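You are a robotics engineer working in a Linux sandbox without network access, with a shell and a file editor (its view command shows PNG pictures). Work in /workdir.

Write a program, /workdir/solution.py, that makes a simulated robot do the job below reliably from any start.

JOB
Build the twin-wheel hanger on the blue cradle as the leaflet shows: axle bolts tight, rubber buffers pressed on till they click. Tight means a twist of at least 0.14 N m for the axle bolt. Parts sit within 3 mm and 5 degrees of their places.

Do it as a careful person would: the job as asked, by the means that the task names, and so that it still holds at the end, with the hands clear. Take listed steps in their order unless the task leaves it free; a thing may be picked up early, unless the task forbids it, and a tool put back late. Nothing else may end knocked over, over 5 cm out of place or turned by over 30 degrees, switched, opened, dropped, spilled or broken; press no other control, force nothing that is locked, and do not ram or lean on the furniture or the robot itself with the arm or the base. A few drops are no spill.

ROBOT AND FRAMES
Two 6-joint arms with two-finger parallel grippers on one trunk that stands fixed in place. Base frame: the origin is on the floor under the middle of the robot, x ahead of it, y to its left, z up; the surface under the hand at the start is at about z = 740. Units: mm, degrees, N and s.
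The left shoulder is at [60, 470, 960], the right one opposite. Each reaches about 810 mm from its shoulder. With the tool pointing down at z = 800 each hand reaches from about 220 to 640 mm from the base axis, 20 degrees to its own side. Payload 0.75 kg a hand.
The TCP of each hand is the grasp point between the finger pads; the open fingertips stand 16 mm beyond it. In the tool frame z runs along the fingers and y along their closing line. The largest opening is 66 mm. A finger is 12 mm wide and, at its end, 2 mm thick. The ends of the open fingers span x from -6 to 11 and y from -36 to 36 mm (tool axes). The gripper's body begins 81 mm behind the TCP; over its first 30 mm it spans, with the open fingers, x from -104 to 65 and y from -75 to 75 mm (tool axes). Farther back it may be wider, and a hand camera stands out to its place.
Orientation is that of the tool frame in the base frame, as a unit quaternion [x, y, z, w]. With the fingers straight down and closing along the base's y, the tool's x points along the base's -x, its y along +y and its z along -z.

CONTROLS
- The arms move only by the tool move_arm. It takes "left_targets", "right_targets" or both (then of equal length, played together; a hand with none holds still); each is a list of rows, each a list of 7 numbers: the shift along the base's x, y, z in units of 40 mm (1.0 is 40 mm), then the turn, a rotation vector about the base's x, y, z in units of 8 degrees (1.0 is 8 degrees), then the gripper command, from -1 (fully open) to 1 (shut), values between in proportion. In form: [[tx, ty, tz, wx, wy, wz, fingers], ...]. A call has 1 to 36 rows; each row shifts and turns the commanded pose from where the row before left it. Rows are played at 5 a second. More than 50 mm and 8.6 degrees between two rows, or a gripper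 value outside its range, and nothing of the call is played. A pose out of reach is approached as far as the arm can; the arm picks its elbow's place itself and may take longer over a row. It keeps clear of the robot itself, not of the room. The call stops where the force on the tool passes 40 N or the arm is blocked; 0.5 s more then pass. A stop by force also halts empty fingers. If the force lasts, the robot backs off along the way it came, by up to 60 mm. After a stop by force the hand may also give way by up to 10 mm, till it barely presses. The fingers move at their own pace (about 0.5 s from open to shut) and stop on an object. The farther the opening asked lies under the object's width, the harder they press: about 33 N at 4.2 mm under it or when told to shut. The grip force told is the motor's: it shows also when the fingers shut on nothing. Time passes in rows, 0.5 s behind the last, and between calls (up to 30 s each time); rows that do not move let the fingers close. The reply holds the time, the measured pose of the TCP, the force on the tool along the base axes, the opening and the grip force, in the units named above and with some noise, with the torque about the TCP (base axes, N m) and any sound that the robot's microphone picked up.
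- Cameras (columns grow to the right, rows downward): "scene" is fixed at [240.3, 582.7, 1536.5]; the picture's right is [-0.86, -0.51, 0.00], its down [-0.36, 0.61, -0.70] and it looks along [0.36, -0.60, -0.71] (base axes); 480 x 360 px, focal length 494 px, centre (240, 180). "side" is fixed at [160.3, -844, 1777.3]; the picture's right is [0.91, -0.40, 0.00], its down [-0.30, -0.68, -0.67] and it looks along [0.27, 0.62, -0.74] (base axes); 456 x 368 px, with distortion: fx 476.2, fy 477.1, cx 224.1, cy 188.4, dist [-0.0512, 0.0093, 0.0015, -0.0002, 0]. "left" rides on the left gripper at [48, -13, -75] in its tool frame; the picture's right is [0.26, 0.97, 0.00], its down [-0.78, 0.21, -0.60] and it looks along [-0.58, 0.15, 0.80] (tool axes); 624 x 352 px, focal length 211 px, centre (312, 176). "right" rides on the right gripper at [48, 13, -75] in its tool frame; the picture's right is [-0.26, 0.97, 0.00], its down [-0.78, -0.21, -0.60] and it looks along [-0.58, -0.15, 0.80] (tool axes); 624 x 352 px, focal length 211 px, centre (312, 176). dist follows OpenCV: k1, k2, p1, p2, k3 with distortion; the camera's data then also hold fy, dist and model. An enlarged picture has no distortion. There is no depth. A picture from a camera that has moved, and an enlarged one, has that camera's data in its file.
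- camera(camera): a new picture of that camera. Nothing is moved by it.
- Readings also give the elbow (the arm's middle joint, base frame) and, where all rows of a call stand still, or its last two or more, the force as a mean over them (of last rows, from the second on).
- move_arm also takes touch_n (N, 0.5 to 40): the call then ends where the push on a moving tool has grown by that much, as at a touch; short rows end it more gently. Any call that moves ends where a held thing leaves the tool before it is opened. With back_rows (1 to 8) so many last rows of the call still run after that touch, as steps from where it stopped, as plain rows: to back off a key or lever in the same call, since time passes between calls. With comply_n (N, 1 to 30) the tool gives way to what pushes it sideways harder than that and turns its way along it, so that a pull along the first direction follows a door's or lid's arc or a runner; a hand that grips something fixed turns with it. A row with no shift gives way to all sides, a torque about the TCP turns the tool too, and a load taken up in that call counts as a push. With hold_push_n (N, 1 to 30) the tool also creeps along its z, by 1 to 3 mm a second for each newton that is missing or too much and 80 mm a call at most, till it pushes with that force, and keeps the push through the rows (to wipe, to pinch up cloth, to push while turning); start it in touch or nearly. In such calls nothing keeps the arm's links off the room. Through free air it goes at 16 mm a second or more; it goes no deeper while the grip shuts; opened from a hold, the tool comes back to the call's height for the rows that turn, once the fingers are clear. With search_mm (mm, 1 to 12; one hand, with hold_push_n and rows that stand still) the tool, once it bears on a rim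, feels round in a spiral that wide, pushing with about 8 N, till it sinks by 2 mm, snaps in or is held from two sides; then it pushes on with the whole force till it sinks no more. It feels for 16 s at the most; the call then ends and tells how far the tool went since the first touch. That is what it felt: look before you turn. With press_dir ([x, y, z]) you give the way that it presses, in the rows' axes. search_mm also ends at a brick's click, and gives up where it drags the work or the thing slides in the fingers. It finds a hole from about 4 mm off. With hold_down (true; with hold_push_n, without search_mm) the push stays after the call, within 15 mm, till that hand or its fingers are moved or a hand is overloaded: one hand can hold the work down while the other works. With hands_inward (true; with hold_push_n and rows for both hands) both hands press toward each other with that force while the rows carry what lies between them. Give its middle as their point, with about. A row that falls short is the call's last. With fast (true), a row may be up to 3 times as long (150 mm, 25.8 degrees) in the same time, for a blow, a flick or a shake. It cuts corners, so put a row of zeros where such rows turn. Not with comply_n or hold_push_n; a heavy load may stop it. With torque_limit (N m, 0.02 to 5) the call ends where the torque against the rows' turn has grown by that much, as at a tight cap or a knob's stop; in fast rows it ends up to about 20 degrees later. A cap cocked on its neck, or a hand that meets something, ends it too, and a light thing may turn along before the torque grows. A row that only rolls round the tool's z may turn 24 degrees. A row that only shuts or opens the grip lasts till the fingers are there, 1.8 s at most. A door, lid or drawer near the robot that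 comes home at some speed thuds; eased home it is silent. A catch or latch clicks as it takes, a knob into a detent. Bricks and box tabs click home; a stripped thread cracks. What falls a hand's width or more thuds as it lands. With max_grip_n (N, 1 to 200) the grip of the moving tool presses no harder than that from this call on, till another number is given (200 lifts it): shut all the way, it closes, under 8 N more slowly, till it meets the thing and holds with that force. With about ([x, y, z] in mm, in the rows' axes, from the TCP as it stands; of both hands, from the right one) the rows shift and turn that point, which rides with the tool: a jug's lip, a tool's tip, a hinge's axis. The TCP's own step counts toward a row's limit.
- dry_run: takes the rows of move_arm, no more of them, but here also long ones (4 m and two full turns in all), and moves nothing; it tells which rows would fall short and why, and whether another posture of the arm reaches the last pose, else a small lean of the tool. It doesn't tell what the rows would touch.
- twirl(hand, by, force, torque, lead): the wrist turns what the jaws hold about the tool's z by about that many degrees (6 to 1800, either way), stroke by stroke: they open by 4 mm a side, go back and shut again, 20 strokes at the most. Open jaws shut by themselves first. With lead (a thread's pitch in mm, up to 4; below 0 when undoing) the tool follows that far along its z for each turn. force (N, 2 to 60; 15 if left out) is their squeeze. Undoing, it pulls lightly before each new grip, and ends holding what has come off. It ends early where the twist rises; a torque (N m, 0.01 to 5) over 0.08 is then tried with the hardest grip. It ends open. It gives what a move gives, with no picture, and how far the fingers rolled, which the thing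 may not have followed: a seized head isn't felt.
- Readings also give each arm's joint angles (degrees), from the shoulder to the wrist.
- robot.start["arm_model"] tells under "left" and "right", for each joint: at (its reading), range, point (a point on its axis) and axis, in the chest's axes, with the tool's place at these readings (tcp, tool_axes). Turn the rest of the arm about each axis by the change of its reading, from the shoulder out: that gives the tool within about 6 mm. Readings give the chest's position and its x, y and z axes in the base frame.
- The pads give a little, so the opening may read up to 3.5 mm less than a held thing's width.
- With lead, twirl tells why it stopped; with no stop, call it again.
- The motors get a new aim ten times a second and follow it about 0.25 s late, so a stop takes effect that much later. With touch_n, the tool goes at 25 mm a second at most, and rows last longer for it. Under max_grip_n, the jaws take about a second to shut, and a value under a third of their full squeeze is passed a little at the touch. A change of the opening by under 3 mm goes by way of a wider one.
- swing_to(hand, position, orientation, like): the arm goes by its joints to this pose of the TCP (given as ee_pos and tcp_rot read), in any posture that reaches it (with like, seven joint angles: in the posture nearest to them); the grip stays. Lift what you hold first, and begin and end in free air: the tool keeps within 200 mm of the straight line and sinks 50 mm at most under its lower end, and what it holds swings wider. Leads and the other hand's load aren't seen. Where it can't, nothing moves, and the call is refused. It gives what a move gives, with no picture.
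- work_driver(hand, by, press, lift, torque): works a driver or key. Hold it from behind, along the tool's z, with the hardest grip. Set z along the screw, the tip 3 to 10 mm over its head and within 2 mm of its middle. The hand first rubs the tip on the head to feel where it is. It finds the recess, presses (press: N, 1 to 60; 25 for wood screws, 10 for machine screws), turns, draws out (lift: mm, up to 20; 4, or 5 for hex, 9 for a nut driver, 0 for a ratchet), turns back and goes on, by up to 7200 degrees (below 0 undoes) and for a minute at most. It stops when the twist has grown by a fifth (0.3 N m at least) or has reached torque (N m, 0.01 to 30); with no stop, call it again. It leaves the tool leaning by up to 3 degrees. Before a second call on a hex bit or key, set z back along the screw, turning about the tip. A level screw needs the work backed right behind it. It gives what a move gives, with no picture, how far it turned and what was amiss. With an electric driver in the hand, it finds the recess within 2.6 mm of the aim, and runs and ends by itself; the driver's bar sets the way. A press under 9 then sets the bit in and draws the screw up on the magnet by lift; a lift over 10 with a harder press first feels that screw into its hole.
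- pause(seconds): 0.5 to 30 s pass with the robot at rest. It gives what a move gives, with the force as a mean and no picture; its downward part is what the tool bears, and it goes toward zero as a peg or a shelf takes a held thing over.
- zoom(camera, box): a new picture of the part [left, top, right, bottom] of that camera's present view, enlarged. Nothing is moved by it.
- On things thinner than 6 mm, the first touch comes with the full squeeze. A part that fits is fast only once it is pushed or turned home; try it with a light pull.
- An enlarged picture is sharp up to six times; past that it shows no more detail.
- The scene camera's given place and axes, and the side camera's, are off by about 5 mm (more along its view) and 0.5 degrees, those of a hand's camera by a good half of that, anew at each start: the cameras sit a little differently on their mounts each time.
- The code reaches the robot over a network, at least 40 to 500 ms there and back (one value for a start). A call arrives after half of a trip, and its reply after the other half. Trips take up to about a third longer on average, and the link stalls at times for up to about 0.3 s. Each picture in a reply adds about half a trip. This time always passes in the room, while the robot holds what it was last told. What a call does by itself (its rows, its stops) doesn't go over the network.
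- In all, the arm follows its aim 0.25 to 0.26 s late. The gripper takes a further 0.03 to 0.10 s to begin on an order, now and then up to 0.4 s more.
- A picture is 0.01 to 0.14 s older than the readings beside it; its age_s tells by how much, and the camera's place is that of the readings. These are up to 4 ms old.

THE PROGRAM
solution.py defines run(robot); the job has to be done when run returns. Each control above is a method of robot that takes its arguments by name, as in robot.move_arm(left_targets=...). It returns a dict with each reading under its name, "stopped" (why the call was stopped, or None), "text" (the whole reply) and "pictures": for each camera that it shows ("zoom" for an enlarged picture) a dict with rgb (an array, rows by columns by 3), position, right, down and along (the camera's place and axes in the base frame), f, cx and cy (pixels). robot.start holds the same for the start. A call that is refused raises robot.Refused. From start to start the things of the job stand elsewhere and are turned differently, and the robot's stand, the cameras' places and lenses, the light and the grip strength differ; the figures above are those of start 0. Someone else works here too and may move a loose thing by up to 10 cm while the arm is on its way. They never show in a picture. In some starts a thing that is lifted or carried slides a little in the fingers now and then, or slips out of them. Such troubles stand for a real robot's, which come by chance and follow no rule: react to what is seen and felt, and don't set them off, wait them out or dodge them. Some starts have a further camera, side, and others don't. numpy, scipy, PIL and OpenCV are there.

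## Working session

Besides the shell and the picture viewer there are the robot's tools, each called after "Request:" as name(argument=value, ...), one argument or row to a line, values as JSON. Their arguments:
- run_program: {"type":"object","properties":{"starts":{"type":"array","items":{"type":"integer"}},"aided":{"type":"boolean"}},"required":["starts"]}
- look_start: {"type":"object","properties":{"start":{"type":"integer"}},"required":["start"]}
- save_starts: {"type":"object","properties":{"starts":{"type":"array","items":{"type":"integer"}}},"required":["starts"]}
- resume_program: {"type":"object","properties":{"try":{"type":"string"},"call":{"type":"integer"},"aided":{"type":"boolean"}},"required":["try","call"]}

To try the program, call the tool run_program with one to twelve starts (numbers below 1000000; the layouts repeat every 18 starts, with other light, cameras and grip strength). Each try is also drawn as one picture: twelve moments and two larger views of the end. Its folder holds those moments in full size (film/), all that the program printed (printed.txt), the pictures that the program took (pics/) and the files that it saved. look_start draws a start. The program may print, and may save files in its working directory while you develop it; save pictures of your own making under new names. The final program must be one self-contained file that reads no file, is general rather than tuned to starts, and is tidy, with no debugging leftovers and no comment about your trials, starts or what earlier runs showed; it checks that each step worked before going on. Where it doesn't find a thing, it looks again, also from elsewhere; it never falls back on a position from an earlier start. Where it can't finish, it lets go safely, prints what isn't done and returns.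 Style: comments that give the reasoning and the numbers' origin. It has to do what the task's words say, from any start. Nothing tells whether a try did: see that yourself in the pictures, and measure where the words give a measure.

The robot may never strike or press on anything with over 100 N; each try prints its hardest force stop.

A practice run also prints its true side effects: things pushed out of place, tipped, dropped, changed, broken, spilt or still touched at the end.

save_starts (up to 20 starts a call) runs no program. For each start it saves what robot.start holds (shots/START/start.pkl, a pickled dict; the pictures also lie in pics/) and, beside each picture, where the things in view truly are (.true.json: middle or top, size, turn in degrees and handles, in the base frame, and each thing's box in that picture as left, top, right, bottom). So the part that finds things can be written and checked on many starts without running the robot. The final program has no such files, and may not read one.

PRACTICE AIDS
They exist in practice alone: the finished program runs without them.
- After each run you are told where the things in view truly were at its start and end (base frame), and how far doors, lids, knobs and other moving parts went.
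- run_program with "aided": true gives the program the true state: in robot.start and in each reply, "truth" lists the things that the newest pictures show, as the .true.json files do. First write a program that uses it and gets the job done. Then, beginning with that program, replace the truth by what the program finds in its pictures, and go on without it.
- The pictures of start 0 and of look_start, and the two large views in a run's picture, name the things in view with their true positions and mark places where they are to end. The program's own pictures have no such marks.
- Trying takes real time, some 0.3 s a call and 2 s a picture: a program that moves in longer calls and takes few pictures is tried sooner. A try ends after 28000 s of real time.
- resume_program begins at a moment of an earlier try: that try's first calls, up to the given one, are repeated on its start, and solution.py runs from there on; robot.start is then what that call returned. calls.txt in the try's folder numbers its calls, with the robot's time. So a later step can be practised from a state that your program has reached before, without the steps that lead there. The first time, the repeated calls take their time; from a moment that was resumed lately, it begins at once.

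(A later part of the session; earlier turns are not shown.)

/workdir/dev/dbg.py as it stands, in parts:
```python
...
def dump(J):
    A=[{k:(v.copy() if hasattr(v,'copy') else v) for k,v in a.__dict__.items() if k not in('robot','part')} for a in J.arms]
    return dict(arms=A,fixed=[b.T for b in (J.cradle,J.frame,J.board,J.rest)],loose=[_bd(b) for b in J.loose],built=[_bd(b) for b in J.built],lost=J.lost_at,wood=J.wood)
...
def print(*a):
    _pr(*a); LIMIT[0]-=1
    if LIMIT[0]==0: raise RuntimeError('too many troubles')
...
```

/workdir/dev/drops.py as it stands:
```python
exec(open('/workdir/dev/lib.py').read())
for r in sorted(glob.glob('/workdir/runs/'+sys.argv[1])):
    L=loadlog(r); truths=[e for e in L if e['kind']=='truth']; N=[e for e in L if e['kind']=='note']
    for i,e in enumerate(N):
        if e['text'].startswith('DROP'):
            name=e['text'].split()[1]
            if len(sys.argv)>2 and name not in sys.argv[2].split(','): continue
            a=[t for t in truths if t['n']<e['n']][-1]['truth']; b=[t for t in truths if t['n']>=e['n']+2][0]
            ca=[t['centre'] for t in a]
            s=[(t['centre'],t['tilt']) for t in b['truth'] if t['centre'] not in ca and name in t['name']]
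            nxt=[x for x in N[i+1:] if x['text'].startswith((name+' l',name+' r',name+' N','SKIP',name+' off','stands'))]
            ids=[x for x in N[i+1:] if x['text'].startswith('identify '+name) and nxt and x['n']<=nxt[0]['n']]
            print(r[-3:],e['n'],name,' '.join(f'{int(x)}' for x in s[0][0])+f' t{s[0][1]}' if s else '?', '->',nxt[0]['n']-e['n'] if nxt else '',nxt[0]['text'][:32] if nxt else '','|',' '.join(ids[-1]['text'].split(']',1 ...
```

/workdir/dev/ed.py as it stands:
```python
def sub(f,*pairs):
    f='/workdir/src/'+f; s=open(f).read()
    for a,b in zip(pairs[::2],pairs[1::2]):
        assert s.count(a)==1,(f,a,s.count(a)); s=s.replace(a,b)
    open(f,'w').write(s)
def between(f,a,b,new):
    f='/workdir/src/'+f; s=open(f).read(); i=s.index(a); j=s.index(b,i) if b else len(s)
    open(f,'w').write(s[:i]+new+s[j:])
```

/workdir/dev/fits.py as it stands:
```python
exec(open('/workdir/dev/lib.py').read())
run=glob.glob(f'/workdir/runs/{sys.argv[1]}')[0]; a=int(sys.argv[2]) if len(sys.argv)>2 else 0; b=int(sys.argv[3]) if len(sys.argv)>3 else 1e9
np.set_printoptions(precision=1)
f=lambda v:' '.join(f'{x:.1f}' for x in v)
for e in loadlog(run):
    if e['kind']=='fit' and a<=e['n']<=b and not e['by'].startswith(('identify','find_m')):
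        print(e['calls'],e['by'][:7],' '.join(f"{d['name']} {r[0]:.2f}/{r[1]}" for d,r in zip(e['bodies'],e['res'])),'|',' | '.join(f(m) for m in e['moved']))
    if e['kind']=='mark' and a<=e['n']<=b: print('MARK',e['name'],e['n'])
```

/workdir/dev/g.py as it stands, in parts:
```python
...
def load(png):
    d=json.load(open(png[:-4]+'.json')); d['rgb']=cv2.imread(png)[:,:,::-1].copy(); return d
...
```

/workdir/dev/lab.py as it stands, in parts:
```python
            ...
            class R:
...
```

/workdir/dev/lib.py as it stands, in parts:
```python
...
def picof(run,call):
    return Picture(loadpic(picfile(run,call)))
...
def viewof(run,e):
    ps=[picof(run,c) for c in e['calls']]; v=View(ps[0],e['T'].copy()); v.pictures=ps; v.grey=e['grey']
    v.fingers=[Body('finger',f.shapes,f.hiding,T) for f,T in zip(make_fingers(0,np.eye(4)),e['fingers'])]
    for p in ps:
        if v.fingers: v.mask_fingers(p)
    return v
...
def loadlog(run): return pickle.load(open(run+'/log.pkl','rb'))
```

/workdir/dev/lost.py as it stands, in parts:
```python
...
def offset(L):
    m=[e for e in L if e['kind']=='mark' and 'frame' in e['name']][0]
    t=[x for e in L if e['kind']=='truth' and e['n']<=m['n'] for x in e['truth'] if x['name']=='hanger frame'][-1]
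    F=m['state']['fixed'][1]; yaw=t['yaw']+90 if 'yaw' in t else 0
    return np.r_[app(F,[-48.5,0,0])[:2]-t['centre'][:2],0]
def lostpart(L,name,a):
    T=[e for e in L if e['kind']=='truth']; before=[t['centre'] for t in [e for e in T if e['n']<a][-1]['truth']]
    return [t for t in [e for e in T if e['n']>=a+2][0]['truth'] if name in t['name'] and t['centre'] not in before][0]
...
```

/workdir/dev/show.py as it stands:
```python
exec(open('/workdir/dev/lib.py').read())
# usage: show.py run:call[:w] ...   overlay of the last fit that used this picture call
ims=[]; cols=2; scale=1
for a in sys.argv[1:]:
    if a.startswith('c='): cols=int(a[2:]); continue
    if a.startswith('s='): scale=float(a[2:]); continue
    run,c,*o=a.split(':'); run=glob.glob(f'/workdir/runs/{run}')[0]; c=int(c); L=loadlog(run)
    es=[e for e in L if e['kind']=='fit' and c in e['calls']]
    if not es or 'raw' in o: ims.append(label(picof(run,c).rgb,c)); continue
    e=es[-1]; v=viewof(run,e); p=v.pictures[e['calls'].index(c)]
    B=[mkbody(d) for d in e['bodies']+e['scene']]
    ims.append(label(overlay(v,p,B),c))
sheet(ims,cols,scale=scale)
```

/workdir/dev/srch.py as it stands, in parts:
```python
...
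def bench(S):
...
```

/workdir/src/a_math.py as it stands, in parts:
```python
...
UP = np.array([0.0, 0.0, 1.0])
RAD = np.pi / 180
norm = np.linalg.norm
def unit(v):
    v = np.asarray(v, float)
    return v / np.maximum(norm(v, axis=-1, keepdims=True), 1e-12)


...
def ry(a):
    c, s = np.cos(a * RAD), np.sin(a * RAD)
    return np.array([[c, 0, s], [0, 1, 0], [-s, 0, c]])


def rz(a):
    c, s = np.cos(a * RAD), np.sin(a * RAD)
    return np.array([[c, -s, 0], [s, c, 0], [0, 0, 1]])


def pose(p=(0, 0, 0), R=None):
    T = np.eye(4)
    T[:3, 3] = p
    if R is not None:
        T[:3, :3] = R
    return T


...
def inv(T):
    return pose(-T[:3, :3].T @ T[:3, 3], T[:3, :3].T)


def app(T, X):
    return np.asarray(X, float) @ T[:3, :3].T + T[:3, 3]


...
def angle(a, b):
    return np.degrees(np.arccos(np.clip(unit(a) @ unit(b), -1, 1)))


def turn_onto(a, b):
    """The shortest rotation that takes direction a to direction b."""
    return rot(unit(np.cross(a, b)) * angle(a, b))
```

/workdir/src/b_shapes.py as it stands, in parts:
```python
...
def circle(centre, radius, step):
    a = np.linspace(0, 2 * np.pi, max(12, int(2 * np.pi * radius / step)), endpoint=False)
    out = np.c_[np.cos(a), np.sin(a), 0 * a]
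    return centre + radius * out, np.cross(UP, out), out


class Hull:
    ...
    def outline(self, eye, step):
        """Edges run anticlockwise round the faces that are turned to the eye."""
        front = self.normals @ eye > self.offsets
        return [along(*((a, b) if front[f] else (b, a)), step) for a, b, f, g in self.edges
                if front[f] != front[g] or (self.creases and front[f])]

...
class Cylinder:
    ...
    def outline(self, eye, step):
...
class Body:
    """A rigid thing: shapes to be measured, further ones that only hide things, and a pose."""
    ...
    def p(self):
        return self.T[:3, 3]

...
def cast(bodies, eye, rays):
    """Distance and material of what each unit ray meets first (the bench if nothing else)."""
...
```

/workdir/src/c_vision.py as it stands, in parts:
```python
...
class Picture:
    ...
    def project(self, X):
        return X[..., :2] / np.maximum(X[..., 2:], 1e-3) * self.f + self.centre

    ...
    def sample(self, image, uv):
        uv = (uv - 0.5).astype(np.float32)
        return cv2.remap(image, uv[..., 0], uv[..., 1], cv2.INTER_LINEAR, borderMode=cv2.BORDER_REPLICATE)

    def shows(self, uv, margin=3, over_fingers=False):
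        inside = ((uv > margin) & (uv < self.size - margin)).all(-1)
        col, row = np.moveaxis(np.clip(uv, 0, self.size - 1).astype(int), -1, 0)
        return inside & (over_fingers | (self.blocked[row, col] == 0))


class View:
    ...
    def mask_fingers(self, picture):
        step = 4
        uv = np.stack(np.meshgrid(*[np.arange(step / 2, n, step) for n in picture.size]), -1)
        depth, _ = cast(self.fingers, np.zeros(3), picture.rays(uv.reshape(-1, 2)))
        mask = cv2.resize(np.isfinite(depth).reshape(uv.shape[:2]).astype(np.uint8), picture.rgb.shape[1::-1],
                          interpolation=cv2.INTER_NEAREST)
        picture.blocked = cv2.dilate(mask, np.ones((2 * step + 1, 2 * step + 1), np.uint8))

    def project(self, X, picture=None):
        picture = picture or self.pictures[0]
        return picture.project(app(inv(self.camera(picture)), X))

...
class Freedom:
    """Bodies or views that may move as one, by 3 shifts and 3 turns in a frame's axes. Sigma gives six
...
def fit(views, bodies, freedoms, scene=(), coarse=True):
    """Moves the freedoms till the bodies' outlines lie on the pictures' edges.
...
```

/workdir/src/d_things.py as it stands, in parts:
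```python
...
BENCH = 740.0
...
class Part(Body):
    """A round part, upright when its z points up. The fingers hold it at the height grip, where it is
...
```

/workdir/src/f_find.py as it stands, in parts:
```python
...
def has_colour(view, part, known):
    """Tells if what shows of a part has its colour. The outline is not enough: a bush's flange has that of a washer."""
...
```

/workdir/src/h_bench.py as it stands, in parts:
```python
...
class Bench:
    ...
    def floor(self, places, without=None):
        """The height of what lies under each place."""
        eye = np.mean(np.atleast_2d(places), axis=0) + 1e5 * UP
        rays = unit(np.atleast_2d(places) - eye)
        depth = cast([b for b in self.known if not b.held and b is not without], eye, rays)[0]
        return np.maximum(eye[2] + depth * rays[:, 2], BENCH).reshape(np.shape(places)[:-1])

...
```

```bash
cd /workdir && python3 dev/drops.py '032*' buffer,bush,wheel | cut -c1-120; python3 - <<'E'
exec(open('/workdir/dev/lib.py').read())
for r in sorted(glob.glob('/workdir/runs/032*')):
    L=loadlog(r); t=[e for e in L if e['kind']=='truth'][-1]['truth']
    print(r[-3:],[(x['name'].split()[-1][:3],x['tilt']) for x in t if x['name'].split()[-1] in('buffer','wheel','washer')])
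E
```

```text
198 109 wheel 373 119 749 t180 -> 25 wheel l (-35, 'top') 2.9  | 1.0 [359. 112.8 748.4] 0
198 147 wheel 349 133 749 t180 -> 13 wheel l (-35, 'top') 2.9  | 0.99 [336.1 127.2 748.8] 0
198 261 bush 522 -175 773 t0 -> 12 bush r (-10, 'top') 7.9 stage | 0.98 [ 509.4 -181.2 773.1] 0
198 285 bush 487 -82 769 t0 -> 11 bush l (-40, 'top') 4.2  | 0.93 [474.1 -88.4 768.4] 0
198 773 buffer 462 27 765 t90 -> 16 buffer l (45, 'top') 13.5  | 0.98 [448.7 20.5 765.1] 90
198 806 buffer 460 200 749 t88 -> 16 buffer l (-45, 'top') 11.3  | 1.0 [447.1 194.4 749. ] 90
200 174 wheel 340 96 749 t0 -> 10 wheel l (-10, 'top') 0.3  | 1.0 [343.7 95.4 748.9] 0
200 270 wheel 486 49 769 t0 -> 11 wheel l (-25, 'top') 1.7  | 0.98 [490.5 48.5 769.1] 0
200 337 bush 477 88 769 t83 -> 10 bush l (-50, 'top') 12.7  | 0.85 [482.7 87.2 762.9] 83
200 361 bush 515 191 773 t0 -> 10 bush l (-10, 'top') 0.4  | 0.9 [519. 190.3 772.1] 0
200 895 buffer 366 29 749 t90 -> 24 buffer l (90, 'top') 13.4 stage | 0.94 [369.5 28. 749. ] 90
200 958 buffer 530 207 777 t25 -> 16 buffer l (-15, 'top') 0.6  | 0.92 [534.3 206.3 774.9] 24
202 322 wheel 231 61 749 t0 -> 58 wheel r (-35, 'top') 3.7  | 0.23 [ 631.8 -571.3 748.9] 0
202 535 bush 487 43 790 t91 -> 17 bush r (-50, 'top') 10.1  | 0.83 [479.5 30.5 786. ] 91
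202 564 bush 435 10 768 t81 -> 10 bush r (-50, 'top') 8.2  | 0.78 [427.1 -1.4 766. ] 81
202 1142 buffer 376 67 766 t1 -> 32 buffer l (-5, 'top') 0.3  | 1.0 [367.1 47. 764.9] 0
202 1154 buffer 376 59 765 t0 -> 20 buffer l (-5, 'top') 0.3  | 1.0 [367.1 47. 764.9] 0
205 243 wheel 640 444 9 t180 -> 49 wheel r (-30, 'top') 6.2 stage | 0.19 [ 641.2 -592.7 749.5] 0
205 306 wheel 287 -171 749 t0 -> 42 wheel r (-30, 'top') 6.2 stage | 0.28 [ 644.1 -553.3 747.9] 0
205 472 bush 468 -44 749 t82 -> 9 bush r (-100, 'top') 12.2 stage | 0.72 [469.1 -57.9 746.8] 81
205 520 bush 338 127 753 t180 -> 9 bush l (135, 'shank') 30.6 stage | 0.97 [338.3 114.4 753.4] 180
205 1033 buffer 475 190 769 t180 -> 10 buffer l (-5, 'top') 0.2  | 0.96 [476.4 176.7 769.7] 0
205 1057 buffer 478 190 769 t90 -> 10 buffer l (-45, 'top') 12.9  | 0.95 [477.9 177.6 769. ] 90
207 306 bush 402 -185 753 t180 -> 9 bush r (135, 'shank') 31.8 stage | 0.93 [ 398.9 -173.8 753.1] 180
207 361 bush 390 -162 749 t82 -> 9 bush r (-50, 'top') 7.1  | 0.77 [ 387.2 -149.8 748.5] 79
207 919 buffer 310 -218 749 t88 -> 17 buffer r (85, 'top') 14.2 stage | 0.91 [ 306.7 -205.9 748.8] 90
207 950 buffer 340 -166 749 t90 -> 17 buffer r (-45, 'top') 10.6 stage | 0.81 [ 337.5 -154.6 748.9] 75
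208 214 wheel 398 108 749 t0 -> 9 wheel l (-30, 'top') 2.1  | 0.99 [399.1 127.4 748.7] 0
208 295 wheel 413 -212 749 t0 -> 9 wheel r (-40, 'top') 6.8  | 0.99 [ 415. -194.4 749. ] 0
208 356 bush 548 -88 753 t0 -> 9 bush r (-20, 'top') 7.4 stage | 0.95 [550.3 -68.7 752.2] 0
208 380 bush 472 -10 769 t0 -> 10 bush l (-30, 'top') 2.1  | 0.96 [473.9 9.3 768.7] 0
208 1072 buffer 485 -143 769 t0 -> 9 buffer r (-20, 'top') 7.0 stage | 1.0 [ 487.4 -124.9 768.8] 0
208 1090 buffer 448 -106 749 t90 -> 9 buffer l (-50, 'top') 11.4  | 0.88 [451.1 -87.4 748.8] 90
210 152 wheel 276 198 749 t0 -> 9 wheel l (-15, 'top') 0.5  | 0.98 [261.7 200.2 749.8] 0
210 173 wheel 307 116 749 t0 -> 19 wheel l (-15, 'top') 0.5  | 1.0 [292.7 118.2 749.4] 0
210 289 bush 427 39 769 t0 -> 10 bush l (-15, 'top') 0.5  | 0.89 [412.2 40.9 768.7] 0
210 314 bush 475 100 769 t80 -> 9 bush l (-45, 'top') 6.5  | 0.8 [460.7 101.7 767.7] 79
210 746 buffer 375 184 749 t90 -> 16 buffer l (-90, 'top') 14.4 stage | 0.76 [361.3 186.1 747.1] 90
210 774 buffer 425 164 765 t90 -> 17 buffer l (45, 'top') 10.6  | 0.94 [410. 167. 764.6] 90
212 236 wheel 445 180 769 t1 -> 10 wheel l (-5, 'top') 0.2  | 0.99 [437.2 177.1 768.3] 1
212 260 wheel 479 192 769 t0 -> 10 wheel l (-5, 'top') 0.2  | 1.0 [470.8 189.4 768.9] 0
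212 397 bush 495 57 765 t82 -> 10 bush l (-45, 'top') 10.7  | 0.83 [488.3 53.2 761.7] 81
212 427 bush 314 320 749 t82 -> 15 bush l (-45, 'top') 9.2  | 0.9 [306.2 317.4 745.1] 80
212 1010 buffer 360 -20 749 t90 -> 12 buffer l (-50, 'top') 11.1  | 0.93 [351.6 -23.4 748.8] 90
212 1038 buffer 301 124 749 t90 -> 9 buffer l (-50, 'top') 11.7  | 0.95 [293. 121.5 748.8] 90
213 237 wheel 361 -26 753 t171 -> 9 wheel l (-30, 'top') 2.0  | 0.91 [349.1 -0.3 754.2] 10
213 260 wheel 437 41 768 t6 -> 9 wheel l (-30, 'top') 2.2  | 0.92 [424.9 67. 769.1] 6
213 328 bush 426 12 765 t82 -> 11 bush r (-50, 'top') 10.1 stage | 0.86 [414.6 37.5 763.9] 79
213 354 bush 412 -163 749 t82 -> 9 bush r (-25, 'top') 6.2 stage | 0.83 [ 401.9 -138.9 744.7] 81
213 913 buffer 375 -127 749 t90 -> 11 buffer r (-25, 'top') 6.0 stage | 0.99 [ 364.9 -101.4 748.9] 90
213 966 buffer 494 161 769 t90 -> 10 buffer l (45, 'top') 12.6  | 1.0 [483.2 186.7 768.6] 90
214 151 wheel 608 -140 749 t0 -> 11 wheel r (-30, 'top') 3.4  | 0.99 [ 600.7 -144.3 748.3] 0
214 250 wheel 352 -155 749 t0 -> 9 wheel r (-15, 'top') 0.7  | 0.99 [ 344. -158.5 749. ] 0
214 312 bush 493 -119 769 t82 -> 10 bush r (-45, 'top') 8.0  | 0.84 [ 484.4 -122.7 769. ] 80
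214 336 bush 533 16 790 t98 -> 10 bush l (-50, 'top') 13.9  | 0.92 [535.7 16. 771. ] 96
215 150 wheel 415 51 769 t180 -> 15 wheel l (-10, 'top') 0.4  | 0.97 [416.8 49.7 771.1] 0
215 222 wheel 409 -79 762 t32 -> 17 wheel r (-30, 'top') 1.2  | 0.91 [411.9 -81.6 760.6] 32
215 315 bush 419 -49 765 t82 -> 10 bush l (-45, 'top') 7.3  | 0.72 [422. -51. 764.5] 79
215 337 bush 386 46 769 t82 -> 9 bush l (-45, 'top') 12.8  | 0.83 [390.6 43. 764.2] 82
215 828 buffer 333 53 749 t90 -> 6 buffer l (-45, 'top') 11.3  | 
215 891 buffer -102 146 55 t90 -> 57 buffer l (-40, 'top') 5.5  | 0.7 [529. 559.7 749.2] 90
198 [('whe', 180), ('was', 0), ('whe', 0), ('was', 114), ('buf', 0), ('buf', 0)]
200 [('whe', 0), ('was', 73), ('whe', 0), ('was', 180), ('buf', 0), ('buf', 0)]
202 [('whe', 0), ('was', 180), ('whe', 0), ('was', 0), ('buf', 0), ('buf', 0)]
204 [('whe', 0), ('was', 0), ('whe', 0), ('was', 0), ('buf', 0), ('buf', 0)]
205 [('whe', 180), ('was', 0), ('whe', 0), ('was', 0), ('buf', 0), ('buf', 0)]
207 [('whe', 0), ('was', 180), ('whe', 0), ('was', 0), ('buf', 0), ('buf', 0)]
208 [('whe', 0), ('was', 180), ('whe', 0), ('was', 0), ('buf', 0), ('buf', 0)]
210 [('whe', 0), ('was', 0), ('whe', 0), ('was', 0), ('buf', 0), ('buf', 0)]
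212 [('whe', 0), ('was', 180), ('whe', 0), ('was', 0), ('buf', 0), ('buf', 0)]
213 [('whe', 0), ('was', 0), ('whe', 0), ('was', 180), ('buf', 0), ('buf', 0)]
214 [('whe', 0), ('was', 25), ('whe', 0), ('was', 0), ('buf', 0), ('buf', 0)]
215 [('whe', 180), ('was', 0), ('whe', 0), ('was', 55), ('buf', 90), ('buf', 0)]
```

```bash
cd /workdir && for a in "205 1040 1052" "207 366 378" "210 320 332" "213 972 984"; do set -- $a; python3 dev/fits.py 032_start$1 $2 $3 | grep locate | cut -c1-100; done
```

```text
[1045, 1046] locate buffer 0.88/91 | -0.7 0.2 0.6 0.1 0.4 -0.0 | -0.0 0.0 -0.3 -0.0 -0.0 -0.0
[372, 373] locate bush 0.89/187 | 0.4 -0.9 -0.2 -0.9 0.1 -0.7 | -0.1 0.2 1.1 0.2 0.0 -0.0
[325, 326] locate bush 0.90/184 | -0.0 -0.6 0.3 0.1 0.0 0.2 | -0.0 0.0 -0.1 0.0 0.0 -0.0
[979, 980] locate buffer 0.83/115 | -0.3 0.3 0.4 0.1 0.4 0.0 | -0.0 0.0 -0.2 -0.0 -0.0 -0.0
```

```bash
cd /workdir && python3 dev/show.py 032_start205:1046 032_start207:373 032_start210:326 032_start213:980 c=2 s=1
```

```text
(no output)
```

View /workdir/dev/m.png

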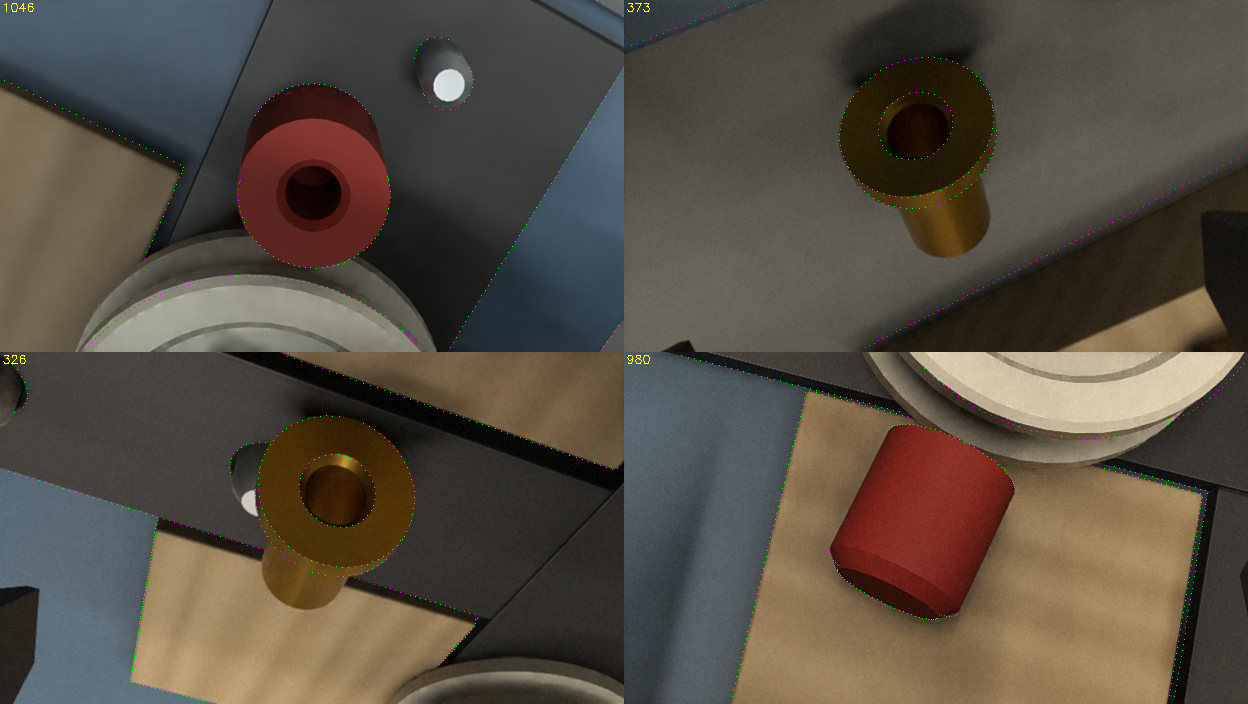

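```bash
cd /workdir && cp -r src /tmp/src_bak_0830 && cat src/a_math.py | sed -n 1,95p | grep -n "^def \|^import\|^from\|^[A-Z]" ; cat > dev/mo.py <<'E'
def match_outline(view, part, places, reach):
    """Poses of a part within reach of some places, leaning any way, by how much of its outline lies on edges.

    The outline is drawn for each tilt against the line of sight, turned in steps and slid over the picture."""
    picture, step = view.pictures[-1], 0.8
    slide, margin = int(reach / step), int(part.radius * 1.25 / step) + 1
    steps = np.arange(-slide - margin, slide + margin + 1) * step
    planes = [pose(place, turn_onto(UP, view.p - place)) for place in places]
    distance = np.mean([norm(view.p - place) for place in places])
    smooth = cv2.GaussianBlur(picture.tones * np.float32([1, 0.5, 0.5]), (0, 0), 0.4 * step * picture.f / distance)
    edges = []      # for each place and each of eight directions, how clear an edge runs that way
    for plane in planes:
        uv = view.project(app(plane, np.stack(np.meshgrid(steps, steps, [0.0]), -1)[:, :, 0]), picture)
        dy, dx = np.gradient(picture.sample(smooth, uv), axis=(0, 1))
        across = np.array([abs(dy * np.cos(a) - dx * np.sin(a)).max(-1) for a in np.arange(8) * np.pi / 8])
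        clear = across ** 2 / (across ** 2 + 0.04 ** 2) * (across / (across.max(0) + 1e-6)) ** 6 * picture.shows(uv)
        clear = [cv2.dilate(np.float32(c), np.ones((3, 3))) for c in clear]
        edges.append([c - 0.5 * cv2.GaussianBlur(c, (0, 0), 5 / step) for c in clear])
    edges, found, eye, n = np.int16(200 * np.array(edges)), [], distance * UP, 2 * slide + 1
    for tilt, spin in product(range(0, 70, 11) if part.name == 'washer' else range(0, 181, 15), (0, 30) if part.name == 'bolt' else [0]):
        drawn = Body('', part.shapes, part.hiding, pose(R=ry(tilt) @ rz(spin)) @ pose(-part.centre))
        X, D, _ = drawn.outline(eye, 3)
        seen = cast([drawn], eye, unit(X - eye))[0] > norm(X - eye, axis=1) - 1
        X, runs = X[seen] * distance / (distance - X[seen, 2:]), np.degrees(np.arctan2(D[seen, 1], D[seen, 0]))
        for turn in np.linspace(0, 360, max(round(2.4 * part.radius * np.sin(tilt * RAD)), 1), endpoint=False):
            cells = np.rint(X @ rz(turn)[:2].T / step).astype(int) + margin
            score = sum(edges[:, way, i:i + n, j:j + n] for (j, i), way in zip(cells, np.rint((runs + turn) / 22.5).astype(int) % 8))
            k, i, j = np.unravel_index(score.argmax(), score.shape)
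            found.append((score.max() / 200 / (len(X) + 10), planes[k] @ pose([(j - slide) * step, (i - slide) * step, 0], rz(turn)) @ drawn.T))
    best = []
    for score, T in sorted(found, key=lambda pair: -pair[0]):
        if len(best) < 6 and all(norm(app(T, part.centre) - app(other, part.centre)) > 8 or angle(T[:3, 2], other[:3, 2]) > 25 for _, other in best):
            best.append((score, T))
    return best
E
cat > dev/t20.py <<'E'
# collects test cases: (run, fit entry, zoom call, name, true centre, true tilt)
exec(open('/workdir/dev/lost.py').read().split("if __name__")[0])
cases=[]
for run in sorted(glob.glob('/workdir/runs/032*')):
    L=loadlog(run); N=[e for e in L if e['kind']=='note']
    if not [e for e in L if e['kind']=='mark' and 'frame' in e['name']]: continue
    off=offset(L)
    for i,d in enumerate(N):
        if not d['text'].startswith('DROP'): continue
        name=d['text'].split()[1]
        if name=='wheel': continue
        try: t=lostpart(L,name,d['n'])
        except IndexError: continue
        nxt=[x['n'] for x in N[i+1:] if x['text'].startswith((name+' l',name+' r',name+' N','SKIP'))][:1]
        X=t['centre']+off; lost=np.array([float(x) for x in d['text'].split('[')[1][:-1].split()])
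        for e in L:
            if e['kind']=='fit' and e['by']=='orient' and nxt and d['n']<=e['n']<=nxt[0]:
                v=viewof(run,e); p=v.pictures[0]; best=None
                if not (p.shows(v.project(X),10) and app(inv(v.T),X)[2]>0): continue
                for c in range(e['calls'][0]+1,e['calls'][0]+14):
                    try: z=picof(run,c)
                    except KeyError: break
                    if z.f<p.f*1.05: break
                    if (abs(v.project(X,z)-z.size/2)<z.size*0.3).all(): best=c; break
                cases.append(dict(run=run,e=e,zoom=best,name=name,X=X,tilt=t['tilt'],drop=d['n'],lost=lost))
pickle.dump(cases,open('/workdir/dev/cases.pkl','wb')); print(len(cases),sum(c['zoom'] is not None for c in cases))
E
python3 dev/t20.py
cat > dev/t21.py <<'E'
exec(open('/workdir/dev/srch.py').read().split("run=glob")[0]); exec('def bench'+open('/workdir/dev/srch.py').read().split("def bench")[1].split('class FakeArm')[0])
exec(open('/workdir/dev/mo.py').read())
cases=pickle.load(open('/workdir/dev/cases.pkl','rb')); rng=np.random.default_rng(0)
for c in cases:
    if c['name'] not in sys.argv[1].split(',') or not c['zoom']: continue
    v=viewof(c['run'],c['e']); v.pictures.append(picof(c['run'],c['zoom'])); v.mask_fingers(v.pictures[-1]); part=Part(c['name']); t0=time.time()
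    place=c['X']+[*rng.normal(size=2)*5,0]; R=match_outline(v,part,[place],16); dt=time.time()-t0
    def err(T): d=app(T,part.centre)-c['X']; u=unit(c['X']-v.p); return norm(d-u*(d@u))
    print(c['run'][-3:],c['zoom'],c['name'],'t',c['tilt'],'z',c['X'][2],f'{dt:.1f}s',' | '.join(f'{s:.2f} {err(T):.0f}mm t{angle(T[:3,2],UP):.0f}' for s,T in R[:4]))
E
python3 dev/t21.py washer,bolt
```

```text
1:from contextlib import contextmanager
2:from copy import copy
3:from functools import lru_cache, partial
4:from itertools import product
6:import cv2
7:import numpy as np
8:from scipy.optimize import linprog
9:from scipy.spatial import ConvexHull
10:from scipy.spatial.transform import Rotation
17:UP = np.array([0.0, 0.0, 1.0])
18:RAD = np.pi / 180
22:def unit(v):
27:def rot(v):
31:def rotvec(R):
35:def rx(a):
40:def ry(a):
45:def rz(a):
50:def pose(p=(0, 0, 0), R=None):
58:def raised(T, height):
62:def level(T, z):
67:def inv(T):
71:def app(T, X):
75:def about(point, R):
81:def wrap(a, period=360.0):
85:def heading(v):
89:def angle(a, b):
93:def turn_onto(a, b):
120 94
198 472 washer t 0 z 761.0 0.0s 0.62 1mm t29 | 0.61 1mm t31 | 0.61 1mm t46 | 0.61 1mm t30
198 530 washer t 103 z 750.0 0.0s 0.51 1mm t27 | 0.48 1mm t72 | 0.47 1mm t39 | 0.47 1mm t15
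198 583 bolt t 65 z 760.0 0.1s 0.51 1mm t71 | 0.43 1mm t98 | 0.42 11mm t169 | 0.41 5mm t37
198 592 bolt t 65 z 760.0 0.1s 0.53 0mm t68 | 0.49 7mm t38 | 0.47 15mm t25 | 0.43 13mm t47
198 596 bolt t 65 z 760.0 0.1s 0.48 3mm t86 | 0.44 2mm t56 | 0.44 5mm t114 | 0.42 5mm t30
198 606 bolt t 65 z 760.0 0.1s 0.54 0mm t65 | 0.46 11mm t29 | 0.45 19mm t151 | 0.42 1mm t144
198 631 bolt t 65 z 760.0 0.1s 0.53 3mm t55 | 0.50 14mm t140 | 0.48 11mm t32 | 0.46 9mm t59
198 687 bolt t 56 z 790.0 0.1s 0.56 1mm t61 | 0.46 17mm t129 | 0.45 1mm t127 | 0.43 12mm t143
198 694 bolt t 56 z 790.0 0.1s 0.52 3mm t52 | 0.44 11mm t30 | 0.43 19mm t121 | 0.42 12mm t59
200 521 washer t 73 z 750.0 0.0s 0.41 2mm t92 | 0.38 6mm t41 | 0.38 6mm t85 | 0.36 10mm t93
200 530 washer t 73 z 750.0 0.0s 0.53 1mm t92 | 0.44 1mm t42 | 0.38 1mm t38 | 0.37 1mm t62
200 538 washer t 73 z 750.0 0.0s 0.42 5mm t109 | 0.39 4mm t27 | 0.37 5mm t25 | 0.37 6mm t103
200 546 washer t 73 z 750.0 0.0s 0.49 1mm t55 | 0.47 1mm t76 | 0.38 6mm t63 | 0.36 1mm t63
200 560 washer t 73 z 750.0 0.0s 0.37 1mm t48 | 0.37 8mm t89 | 0.32 9mm t41 | 0.30 13mm t98
200 590 washer t 180 z 761.0 0.0s 0.60 1mm t57 | 0.60 1mm t13 | 0.60 1mm t36 | 0.60 1mm t45
200 777 bolt t 80 z 747.0 0.1s 0.46 2mm t97 | 0.44 4mm t67 | 0.43 4mm t124 | 0.42 11mm t87
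200 807 bolt t 80 z 747.0 0.1s 0.56 1mm t87 | 0.44 2mm t113 | 0.40 5mm t138 | 0.40 3mm t59
202 701 washer t 180 z 741.0 0.0s 0.63 0mm t36 | 0.63 0mm t22 | 0.63 1mm t39 | 0.63 1mm t16
202 854 bolt t 80 z 747.0 0.1s 0.48 2mm t91 | 0.43 13mm t172 | 0.40 4mm t62 | 0.40 3mm t122
202 879 bolt t 109 z 756.0 0.1s 0.49 2mm t102 | 0.44 1mm t132 | 0.41 1mm t73 | 0.40 2mm t79
205 801 bolt t 80 z 763.0 0.1s 0.44 1mm t87 | 0.43 4mm t130 | 0.40 14mm t173 | 0.38 5mm t44
207 537 washer t 180 z 741.0 0.0s 0.62 1mm t19 | 0.62 1mm t25 | 0.62 1mm t17 | 0.61 1mm t40
207 596 washer t 0 z 761.0 0.0s 0.62 2mm t25 | 0.62 2mm t25 | 0.62 2mm t16 | 0.61 3mm t52
207 661 bolt t 80 z 747.0 0.1s 0.51 3mm t71 | 0.45 6mm t125 | 0.44 2mm t97 | 0.43 6mm t31
207 681 bolt t 64 z 764.0 0.1s 0.53 1mm t71 | 0.48 14mm t162 | 0.46 5mm t47 | 0.43 1mm t103
207 691 bolt t 64 z 764.0 0.1s 0.56 2mm t63 | 0.46 2mm t92 | 0.46 2mm t34 | 0.43 5mm t122
207 702 bolt t 64 z 764.0 0.1s 0.51 2mm t69 | 0.45 14mm t169 | 0.44 3mm t97 | 0.43 15mm t9
207 712 bolt t 64 z 764.0 0.1s 0.59 3mm t70 | 0.47 2mm t101 | 0.44 3mm t41 | 0.42 4mm t130
207 732 bolt t 64 z 764.0 0.1s 0.49 2mm t66 | 0.44 2mm t113 | 0.42 4mm t92 | 0.41 11mm t154
208 679 washer t 0 z 757.0 0.0s 0.62 1mm t37 | 0.62 2mm t8 | 0.62 1mm t22 | 0.61 1mm t25
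208 702 washer t 28 z 783.0 0.0s 0.56 1mm t21 | 0.55 1mm t47 | 0.55 1mm t6 | 0.55 1mm t31
208 893 bolt t 80 z 763.0 0.1s 0.50 1mm t97 | 0.44 4mm t69 | 0.43 7mm t136 | 0.41 13mm t168
208 904 bolt t 80 z 763.0 0.1s 0.51 3mm t73 | 0.45 10mm t43 | 0.45 17mm t20 | 0.42 4mm t118
208 928 bolt t 80 z 747.0 0.1s 0.50 1mm t80 | 0.44 2mm t135 | 0.41 5mm t110 | 0.39 6mm t54
210 459 washer t 0 z 762.0 0.0s 0.61 1mm t30 | 0.61 1mm t22 | 0.61 1mm t15 | 0.60 0mm t44
210 510 washer t 27 z 784.0 0.0s 0.51 1mm t17 | 0.49 1mm t19 | 0.49 17mm t20 | 0.49 17mm t39
210 686 bolt t 80 z 747.0 0.1s 0.50 1mm t81 | 0.45 10mm t56 | 0.43 13mm t32 | 0.42 3mm t132
210 705 bolt t 80 z 747.0 0.1s 0.48 2mm t84 | 0.43 1mm t104 | 0.41 7mm t130 | 0.41 6mm t116
212 614 washer t 0 z 741.0 0.0s 0.62 1mm t60 | 0.62 1mm t10 | 0.62 1mm t29 | 0.61 1mm t33
212 659 washer t 180 z 741.0 0.0s 0.62 1mm t6 | 0.61 1mm t83 | 0.60 1mm t24 | 0.58 1mm t67
212 808 bolt t 77 z 763.0 0.1s 0.50 1mm t82 | 0.44 15mm t171 | 0.42 1mm t111 | 0.42 2mm t96
212 818 bolt t 77 z 763.0 0.1s 0.55 1mm t85 | 0.44 1mm t114 | 0.44 5mm t153 | 0.43 3mm t57
212 829 bolt t 77 z 763.0 0.1s 0.44 5mm t116 | 0.44 2mm t74 | 0.42 5mm t134 | 0.40 5mm t61
212 836 bolt t 77 z 763.0 0.1s 0.55 1mm t84 | 0.45 8mm t130 | 0.45 15mm t158 | 0.44 8mm t142
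212 861 bolt t 77 z 763.0 0.1s 0.52 1mm t69 | 0.47 1mm t98 | 0.44 2mm t40 | 0.44 9mm t143
213 539 washer t 0 z 757.0 0.0s 0.63 1mm t22 | 0.63 1mm t20 | 0.63 1mm t22 | 0.63 1mm t11
213 608 washer t 165 z 760.0 0.0s 0.61 1mm t33 | 0.61 1mm t21 | 0.61 0mm t60 | 0.61 1mm t40
213 702 bolt t 80 z 763.0 0.1s 0.51 2mm t79 | 0.49 3mm t134 | 0.44 12mm t33 | 0.39 3mm t155
213 734 bolt t 80 z 768.0 0.1s 0.55 2mm t86 | 0.45 1mm t114 | 0.44 15mm t175 | 0.44 2mm t58
215 605 washer t 55 z 749.0 0.0s 0.43 1mm t56 | 0.39 2mm t66 | 0.37 1mm t74 | 0.36 1mm t47
215 614 washer t 55 z 749.0 0.0s 0.52 2mm t38 | 0.52 2mm t27 | 0.51 2mm t11 | 0.50 2mm t41
215 622 washer t 55 z 749.0 0.0s 0.43 0mm t51 | 0.38 2mm t72 | 0.37 2mm t66 | 0.34 2mm t26
215 654 washer t 55 z 749.0 0.0s 0.60 1mm t48 | 0.60 1mm t26 | 0.60 1mm t12 | 0.60 1mm t72
215 754 bolt t 80 z 747.0 0.1s 0.50 1mm t80 | 0.42 1mm t110 | 0.41 3mm t50 | 0.39 3mm t140
```

```bash
cd /workdir && cat > dev/t22.py <<'E'
exec(open('/workdir/dev/t21.py').read().split("for c in cases")[0])
def touching(B,part,T,eye):
    down=app(T,part.centre)-eye
    shifts=np.outer(BENCH+np.arange(70,0,-1)-app(T,part.centre)[2],down/down[2])
    X=app(T,np.vstack([circle(z*UP,r,6)[0] for z,r in part.rims]))+shifts[:,None]
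    touch=(X[...,2]<B.floor(X)).mean(1)>0.06
    return pose(shifts[touch.argmax() if touch.any() else -1])@T
def tryit(B,v,name,place,X=None):
    part=Part(name); out=[]
    for s,T in match_outline(v,part,[place],16)[:4]:
        part.T=touching(B,part,T,v.p)
        fr=Freedom(part,[1.2,1.2,6,8,8,6],pose(part.middle,turn_onto(UP,v.p-part.middle)))
        sh,n=fit(v,[part],[fr],B.known)[part]
        out.append((sh,n,s,part.middle,angle(part.T[:3,2],UP),has_colour(v,part,B.known)))
    return sorted(out,key=lambda o:-o[0]-o[2])
if __name__=='__main__' and len(sys.argv)>1:
  for c in cases:
    if c['name'] not in sys.argv[1].split(',') or not c['zoom']: continue
    if len(sys.argv)>2 and c['X'][2]<748 and c['name']=='bolt': continue
    v=viewof(c['run'],c['e']); v.pictures.append(picof(c['run'],c['zoom'])); v.mask_fingers(v.pictures[-1]); t0=time.time()
    B=bench(c['e']['bodies']+c['e']['scene']); place=c['X']+[*rng.normal(size=2)*5,0]
    R=tryit(B,v,c['name'],place); dt=time.time()-t0
    print(c['run'][-3:],c['zoom'],c['name'][0],'t',c['tilt'],'z',int(c['X'][2]),f'{dt:.1f}s',' | '.join(f'{sh:.2f}/{n} {s:.2f} {norm((m-c["X"])[:2]):.0f},{(m-c["X"])[2]:.0f} t{t:.0f}{"" if ok else " COL"}' for sh,n,s,m,t,ok in R[:2]))
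E
python3 dev/t22.py washer,bolt x
```

```text
Traceback (most recent call last):
  File "/workdir/dev/t22.py", line 22, in <module>
    R=tryit(B,v,c['name'],place); dt=time.time()-t0
  File "/workdir/dev/t22.py", line 11, in tryit
    part.T=touching(B,part,T,v.p)
           ~~~~~~~~^^^^^^^^^^^^^^
  File "/workdir/dev/t22.py", line 6, in touching
    touch=(X[...,2]<B.floor(X)).mean(1)>0.06
                    ~~~~~~~^^^
  File "/workdir/src/h_bench.py", line 217, in floor
    depth = cast([b for b in self.known if not b.held and b is not without], eye, rays)[0]
            ~~~~^^^^^^^^^^^^^^^^^^^^^^^^^^^^^^^^^^^^^^^^^^^^^^^^^^^^^^^^^^^^^^^^^^^^^^^
  File "/workdir/src/b_shapes.py", line 152, in cast
    t = shape.hit(local, local_rays)
  File "/workdir/src/b_shapes.py", line 52, in hit
    t = (self.offsets - self.normals @ eye) / slope
                        ~~~~~~~~~~~~~^~~~~
ValueError: matmul: Input operand 1 has a mismatch in its core dimension 0, with gufunc signature (n?,k),(k,m?)->(n?,m?) (size 24 is different from 3)
```

```bash
cd /workdir && python3 - <<'E'
exec(open('/workdir/dev/ed.py').read())
sub('h_bench.py','''        eye = np.mean(np.atleast_2d(places), axis=0) + 1e5 * UP
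        rays = unit(np.atleast_2d(places) - eye)
''','''        X = np.reshape(places, (-1, 3))
        eye = X.mean(0) + 1e5 * UP
        rays = unit(X - eye)
''')
E
python3 dev/t22.py washer,bolt x
```

```text
198 472 w t 0 z 761 0.2s 0.52/79 0.61 5,11 t32 | 0.00/0 0.62 3,-7 t17
198 530 w t 103 z 750 0.2s 0.88/56 0.48 1,2 t76 | 0.76/49 0.51 2,1 t13
198 583 b t 65 z 760 0.5s 0.73/121 0.51 2,4 t66 | 0.64/133 0.43 4,7 t99
198 592 b t 65 z 760 0.5s 0.76/80 0.53 1,1 t66 | 0.54/72 0.47 21,10 t25
198 596 b t 65 z 760 0.4s 0.65/115 0.44 2,4 t59 | 0.56/123 0.48 4,5 t87
198 606 b t 65 z 760 0.4s 0.68/98 0.54 1,1 t66 | 0.55/42 0.46 16,11 t30
198 631 b t 65 z 760 0.4s 0.78/65 0.53 3,0 t59 | 0.54/28 0.50 12,5 t133
198 687 b t 56 z 790 0.4s 0.77/143 0.56 1,1 t56 | 0.57/82 0.46 21,-3 t133
198 694 b t 56 z 790 0.4s 0.70/64 0.52 2,-0 t53 | 0.45/78 0.44 29,20 t30
200 521 w t 73 z 750 0.2s 0.62/79 0.41 7,16 t109 | 0.57/75 0.38 6,14 t108
200 530 w t 73 z 750 0.2s 0.76/62 0.37 8,14 t68 | 0.58/59 0.53 9,18 t93
200 538 w t 73 z 750 0.2s 0.46/63 0.42 10,14 t117 | 0.39/72 0.39 4,11 t43
200 546 w t 73 z 750 0.2s 0.55/88 0.49 7,14 t72 | 0.49/83 0.47 8,16 t72
200 560 w t 73 z 750 0.2s 0.65/75 0.37 6,16 t109 | 0.43/60 0.37 4,9 t60
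200 590 w t 180 z 761 0.2s 0.91/56 0.60 0,2 t58 | 0.73/79 0.60 0,1 t50
202 701 w t 180 z 741 0.2s 0.98/83 0.63 1,-2 t6 | 0.94/83 0.63 1,-1 t45
202 879 b t 109 z 756 0.4s 0.55/128 0.50 1,-5 t114 | 0.50/125 0.44 0,-3 t123
205 801 b t 80 z 763 0.5s 0.57/131 0.45 1,-1 t82 | 0.47/146 0.37 7,7 t67
207 537 w t 180 z 741 0.2s 1.00/81 0.62 1,-1 t39 | 0.97/78 0.61 1,1 t8
207 596 w t 0 z 761 0.2s 1.00/83 0.61 2,-0 t4 | 1.00/84 0.61 2,-0 t4
207 681 b t 64 z 764 0.4s 0.66/127 0.53 3,-3 t63 | 0.55/116 0.46 1,1 t78
207 691 b t 64 z 764 0.5s 0.64/146 0.54 3,-2 t68 | 0.55/155 0.45 5,6 t84
207 702 b t 64 z 764 0.4s 0.65/120 0.52 4,-7 t64 | 0.56/72 0.45 13,20 t160
207 712 b t 64 z 764 0.5s 0.69/131 0.60 2,-0 t68 | 0.49/146 0.46 4,4 t91
207 732 b t 64 z 764 0.4s 0.75/76 0.49 3,-5 t62 | 0.54/95 0.42 5,2 t90
208 679 w t 0 z 757 0.2s 0.71/73 0.62 4,6 t56 | 0.66/68 0.62 2,1 t42
208 702 w t 28 z 783 0.2s 0.80/41 0.57 20,6 t69 COL | 0.77/82 0.55 1,-1 t28
208 893 b t 80 z 763 0.5s 0.61/151 0.52 2,0 t76 | 0.45/141 0.43 5,8 t110
208 904 b t 80 z 763 0.4s 0.69/127 0.51 5,3 t75 | 0.58/78 0.45 24,10 t21
210 459 w t 0 z 762 0.2s 1.00/86 0.61 4,-9 t24 | 0.95/87 0.61 1,-3 t8
210 510 w t 27 z 784 0.2s 0.96/73 0.52 0,-0 t25 | 0.96/76 0.51 1,2 t15
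212 614 w t 0 z 741 0.2s 0.95/79 0.62 2,-2 t5 | 0.94/80 0.62 0,1 t63
212 659 w t 180 z 741 0.2s 0.93/83 0.62 3,-2 t6 | 0.93/83 0.60 2,-2 t5
212 808 b t 77 z 763 0.4s 0.74/108 0.53 2,-6 t80 | 0.54/124 0.42 2,4 t97
212 818 b t 77 z 763 0.4s 0.76/123 0.55 1,-3 t82 | 0.54/99 0.42 2,-5 t52
212 829 b t 77 z 763 0.4s 0.77/56 0.46 8,-6 t72 | 0.51/59 0.38 16,6 t138
212 836 b t 77 z 763 0.4s 0.79/103 0.57 2,-3 t79 | 0.53/51 0.44 13,13 t162
212 861 b t 77 z 763 0.5s 0.79/128 0.51 4,-6 t79 | 0.69/153 0.46 1,1 t85
213 539 w t 0 z 757 0.2s 1.00/56 0.63 0,1 t19 | 1.00/71 0.63 0,0 t13
213 608 w t 165 z 760 0.2s 1.00/76 0.61 1,-2 t16 | 0.95/57 0.61 1,-0 t52
213 702 b t 80 z 763 0.5s 0.71/133 0.51 2,1 t81 | 0.53/118 0.48 5,7 t140
213 734 b t 80 z 768 0.5s 0.76/132 0.54 1,-2 t83 | 0.57/152 0.45 2,5 t102
215 605 w t 55 z 749 0.2s 0.65/81 0.43 0,0 t52 | 0.68/80 0.40 2,1 t75
215 614 w t 55 z 749 0.3s 0.81/80 0.52 1,-0 t52 | 0.76/79 0.52 1,-0 t54
215 622 w t 55 z 749 0.2s 0.60/82 0.44 1,-0 t53 | 0.59/83 0.36 2,2 t55
215 654 w t 55 z 749 0.2s 0.96/71 0.60 1,-1 t56 | 0.90/68 0.59 1,-1 t49
```

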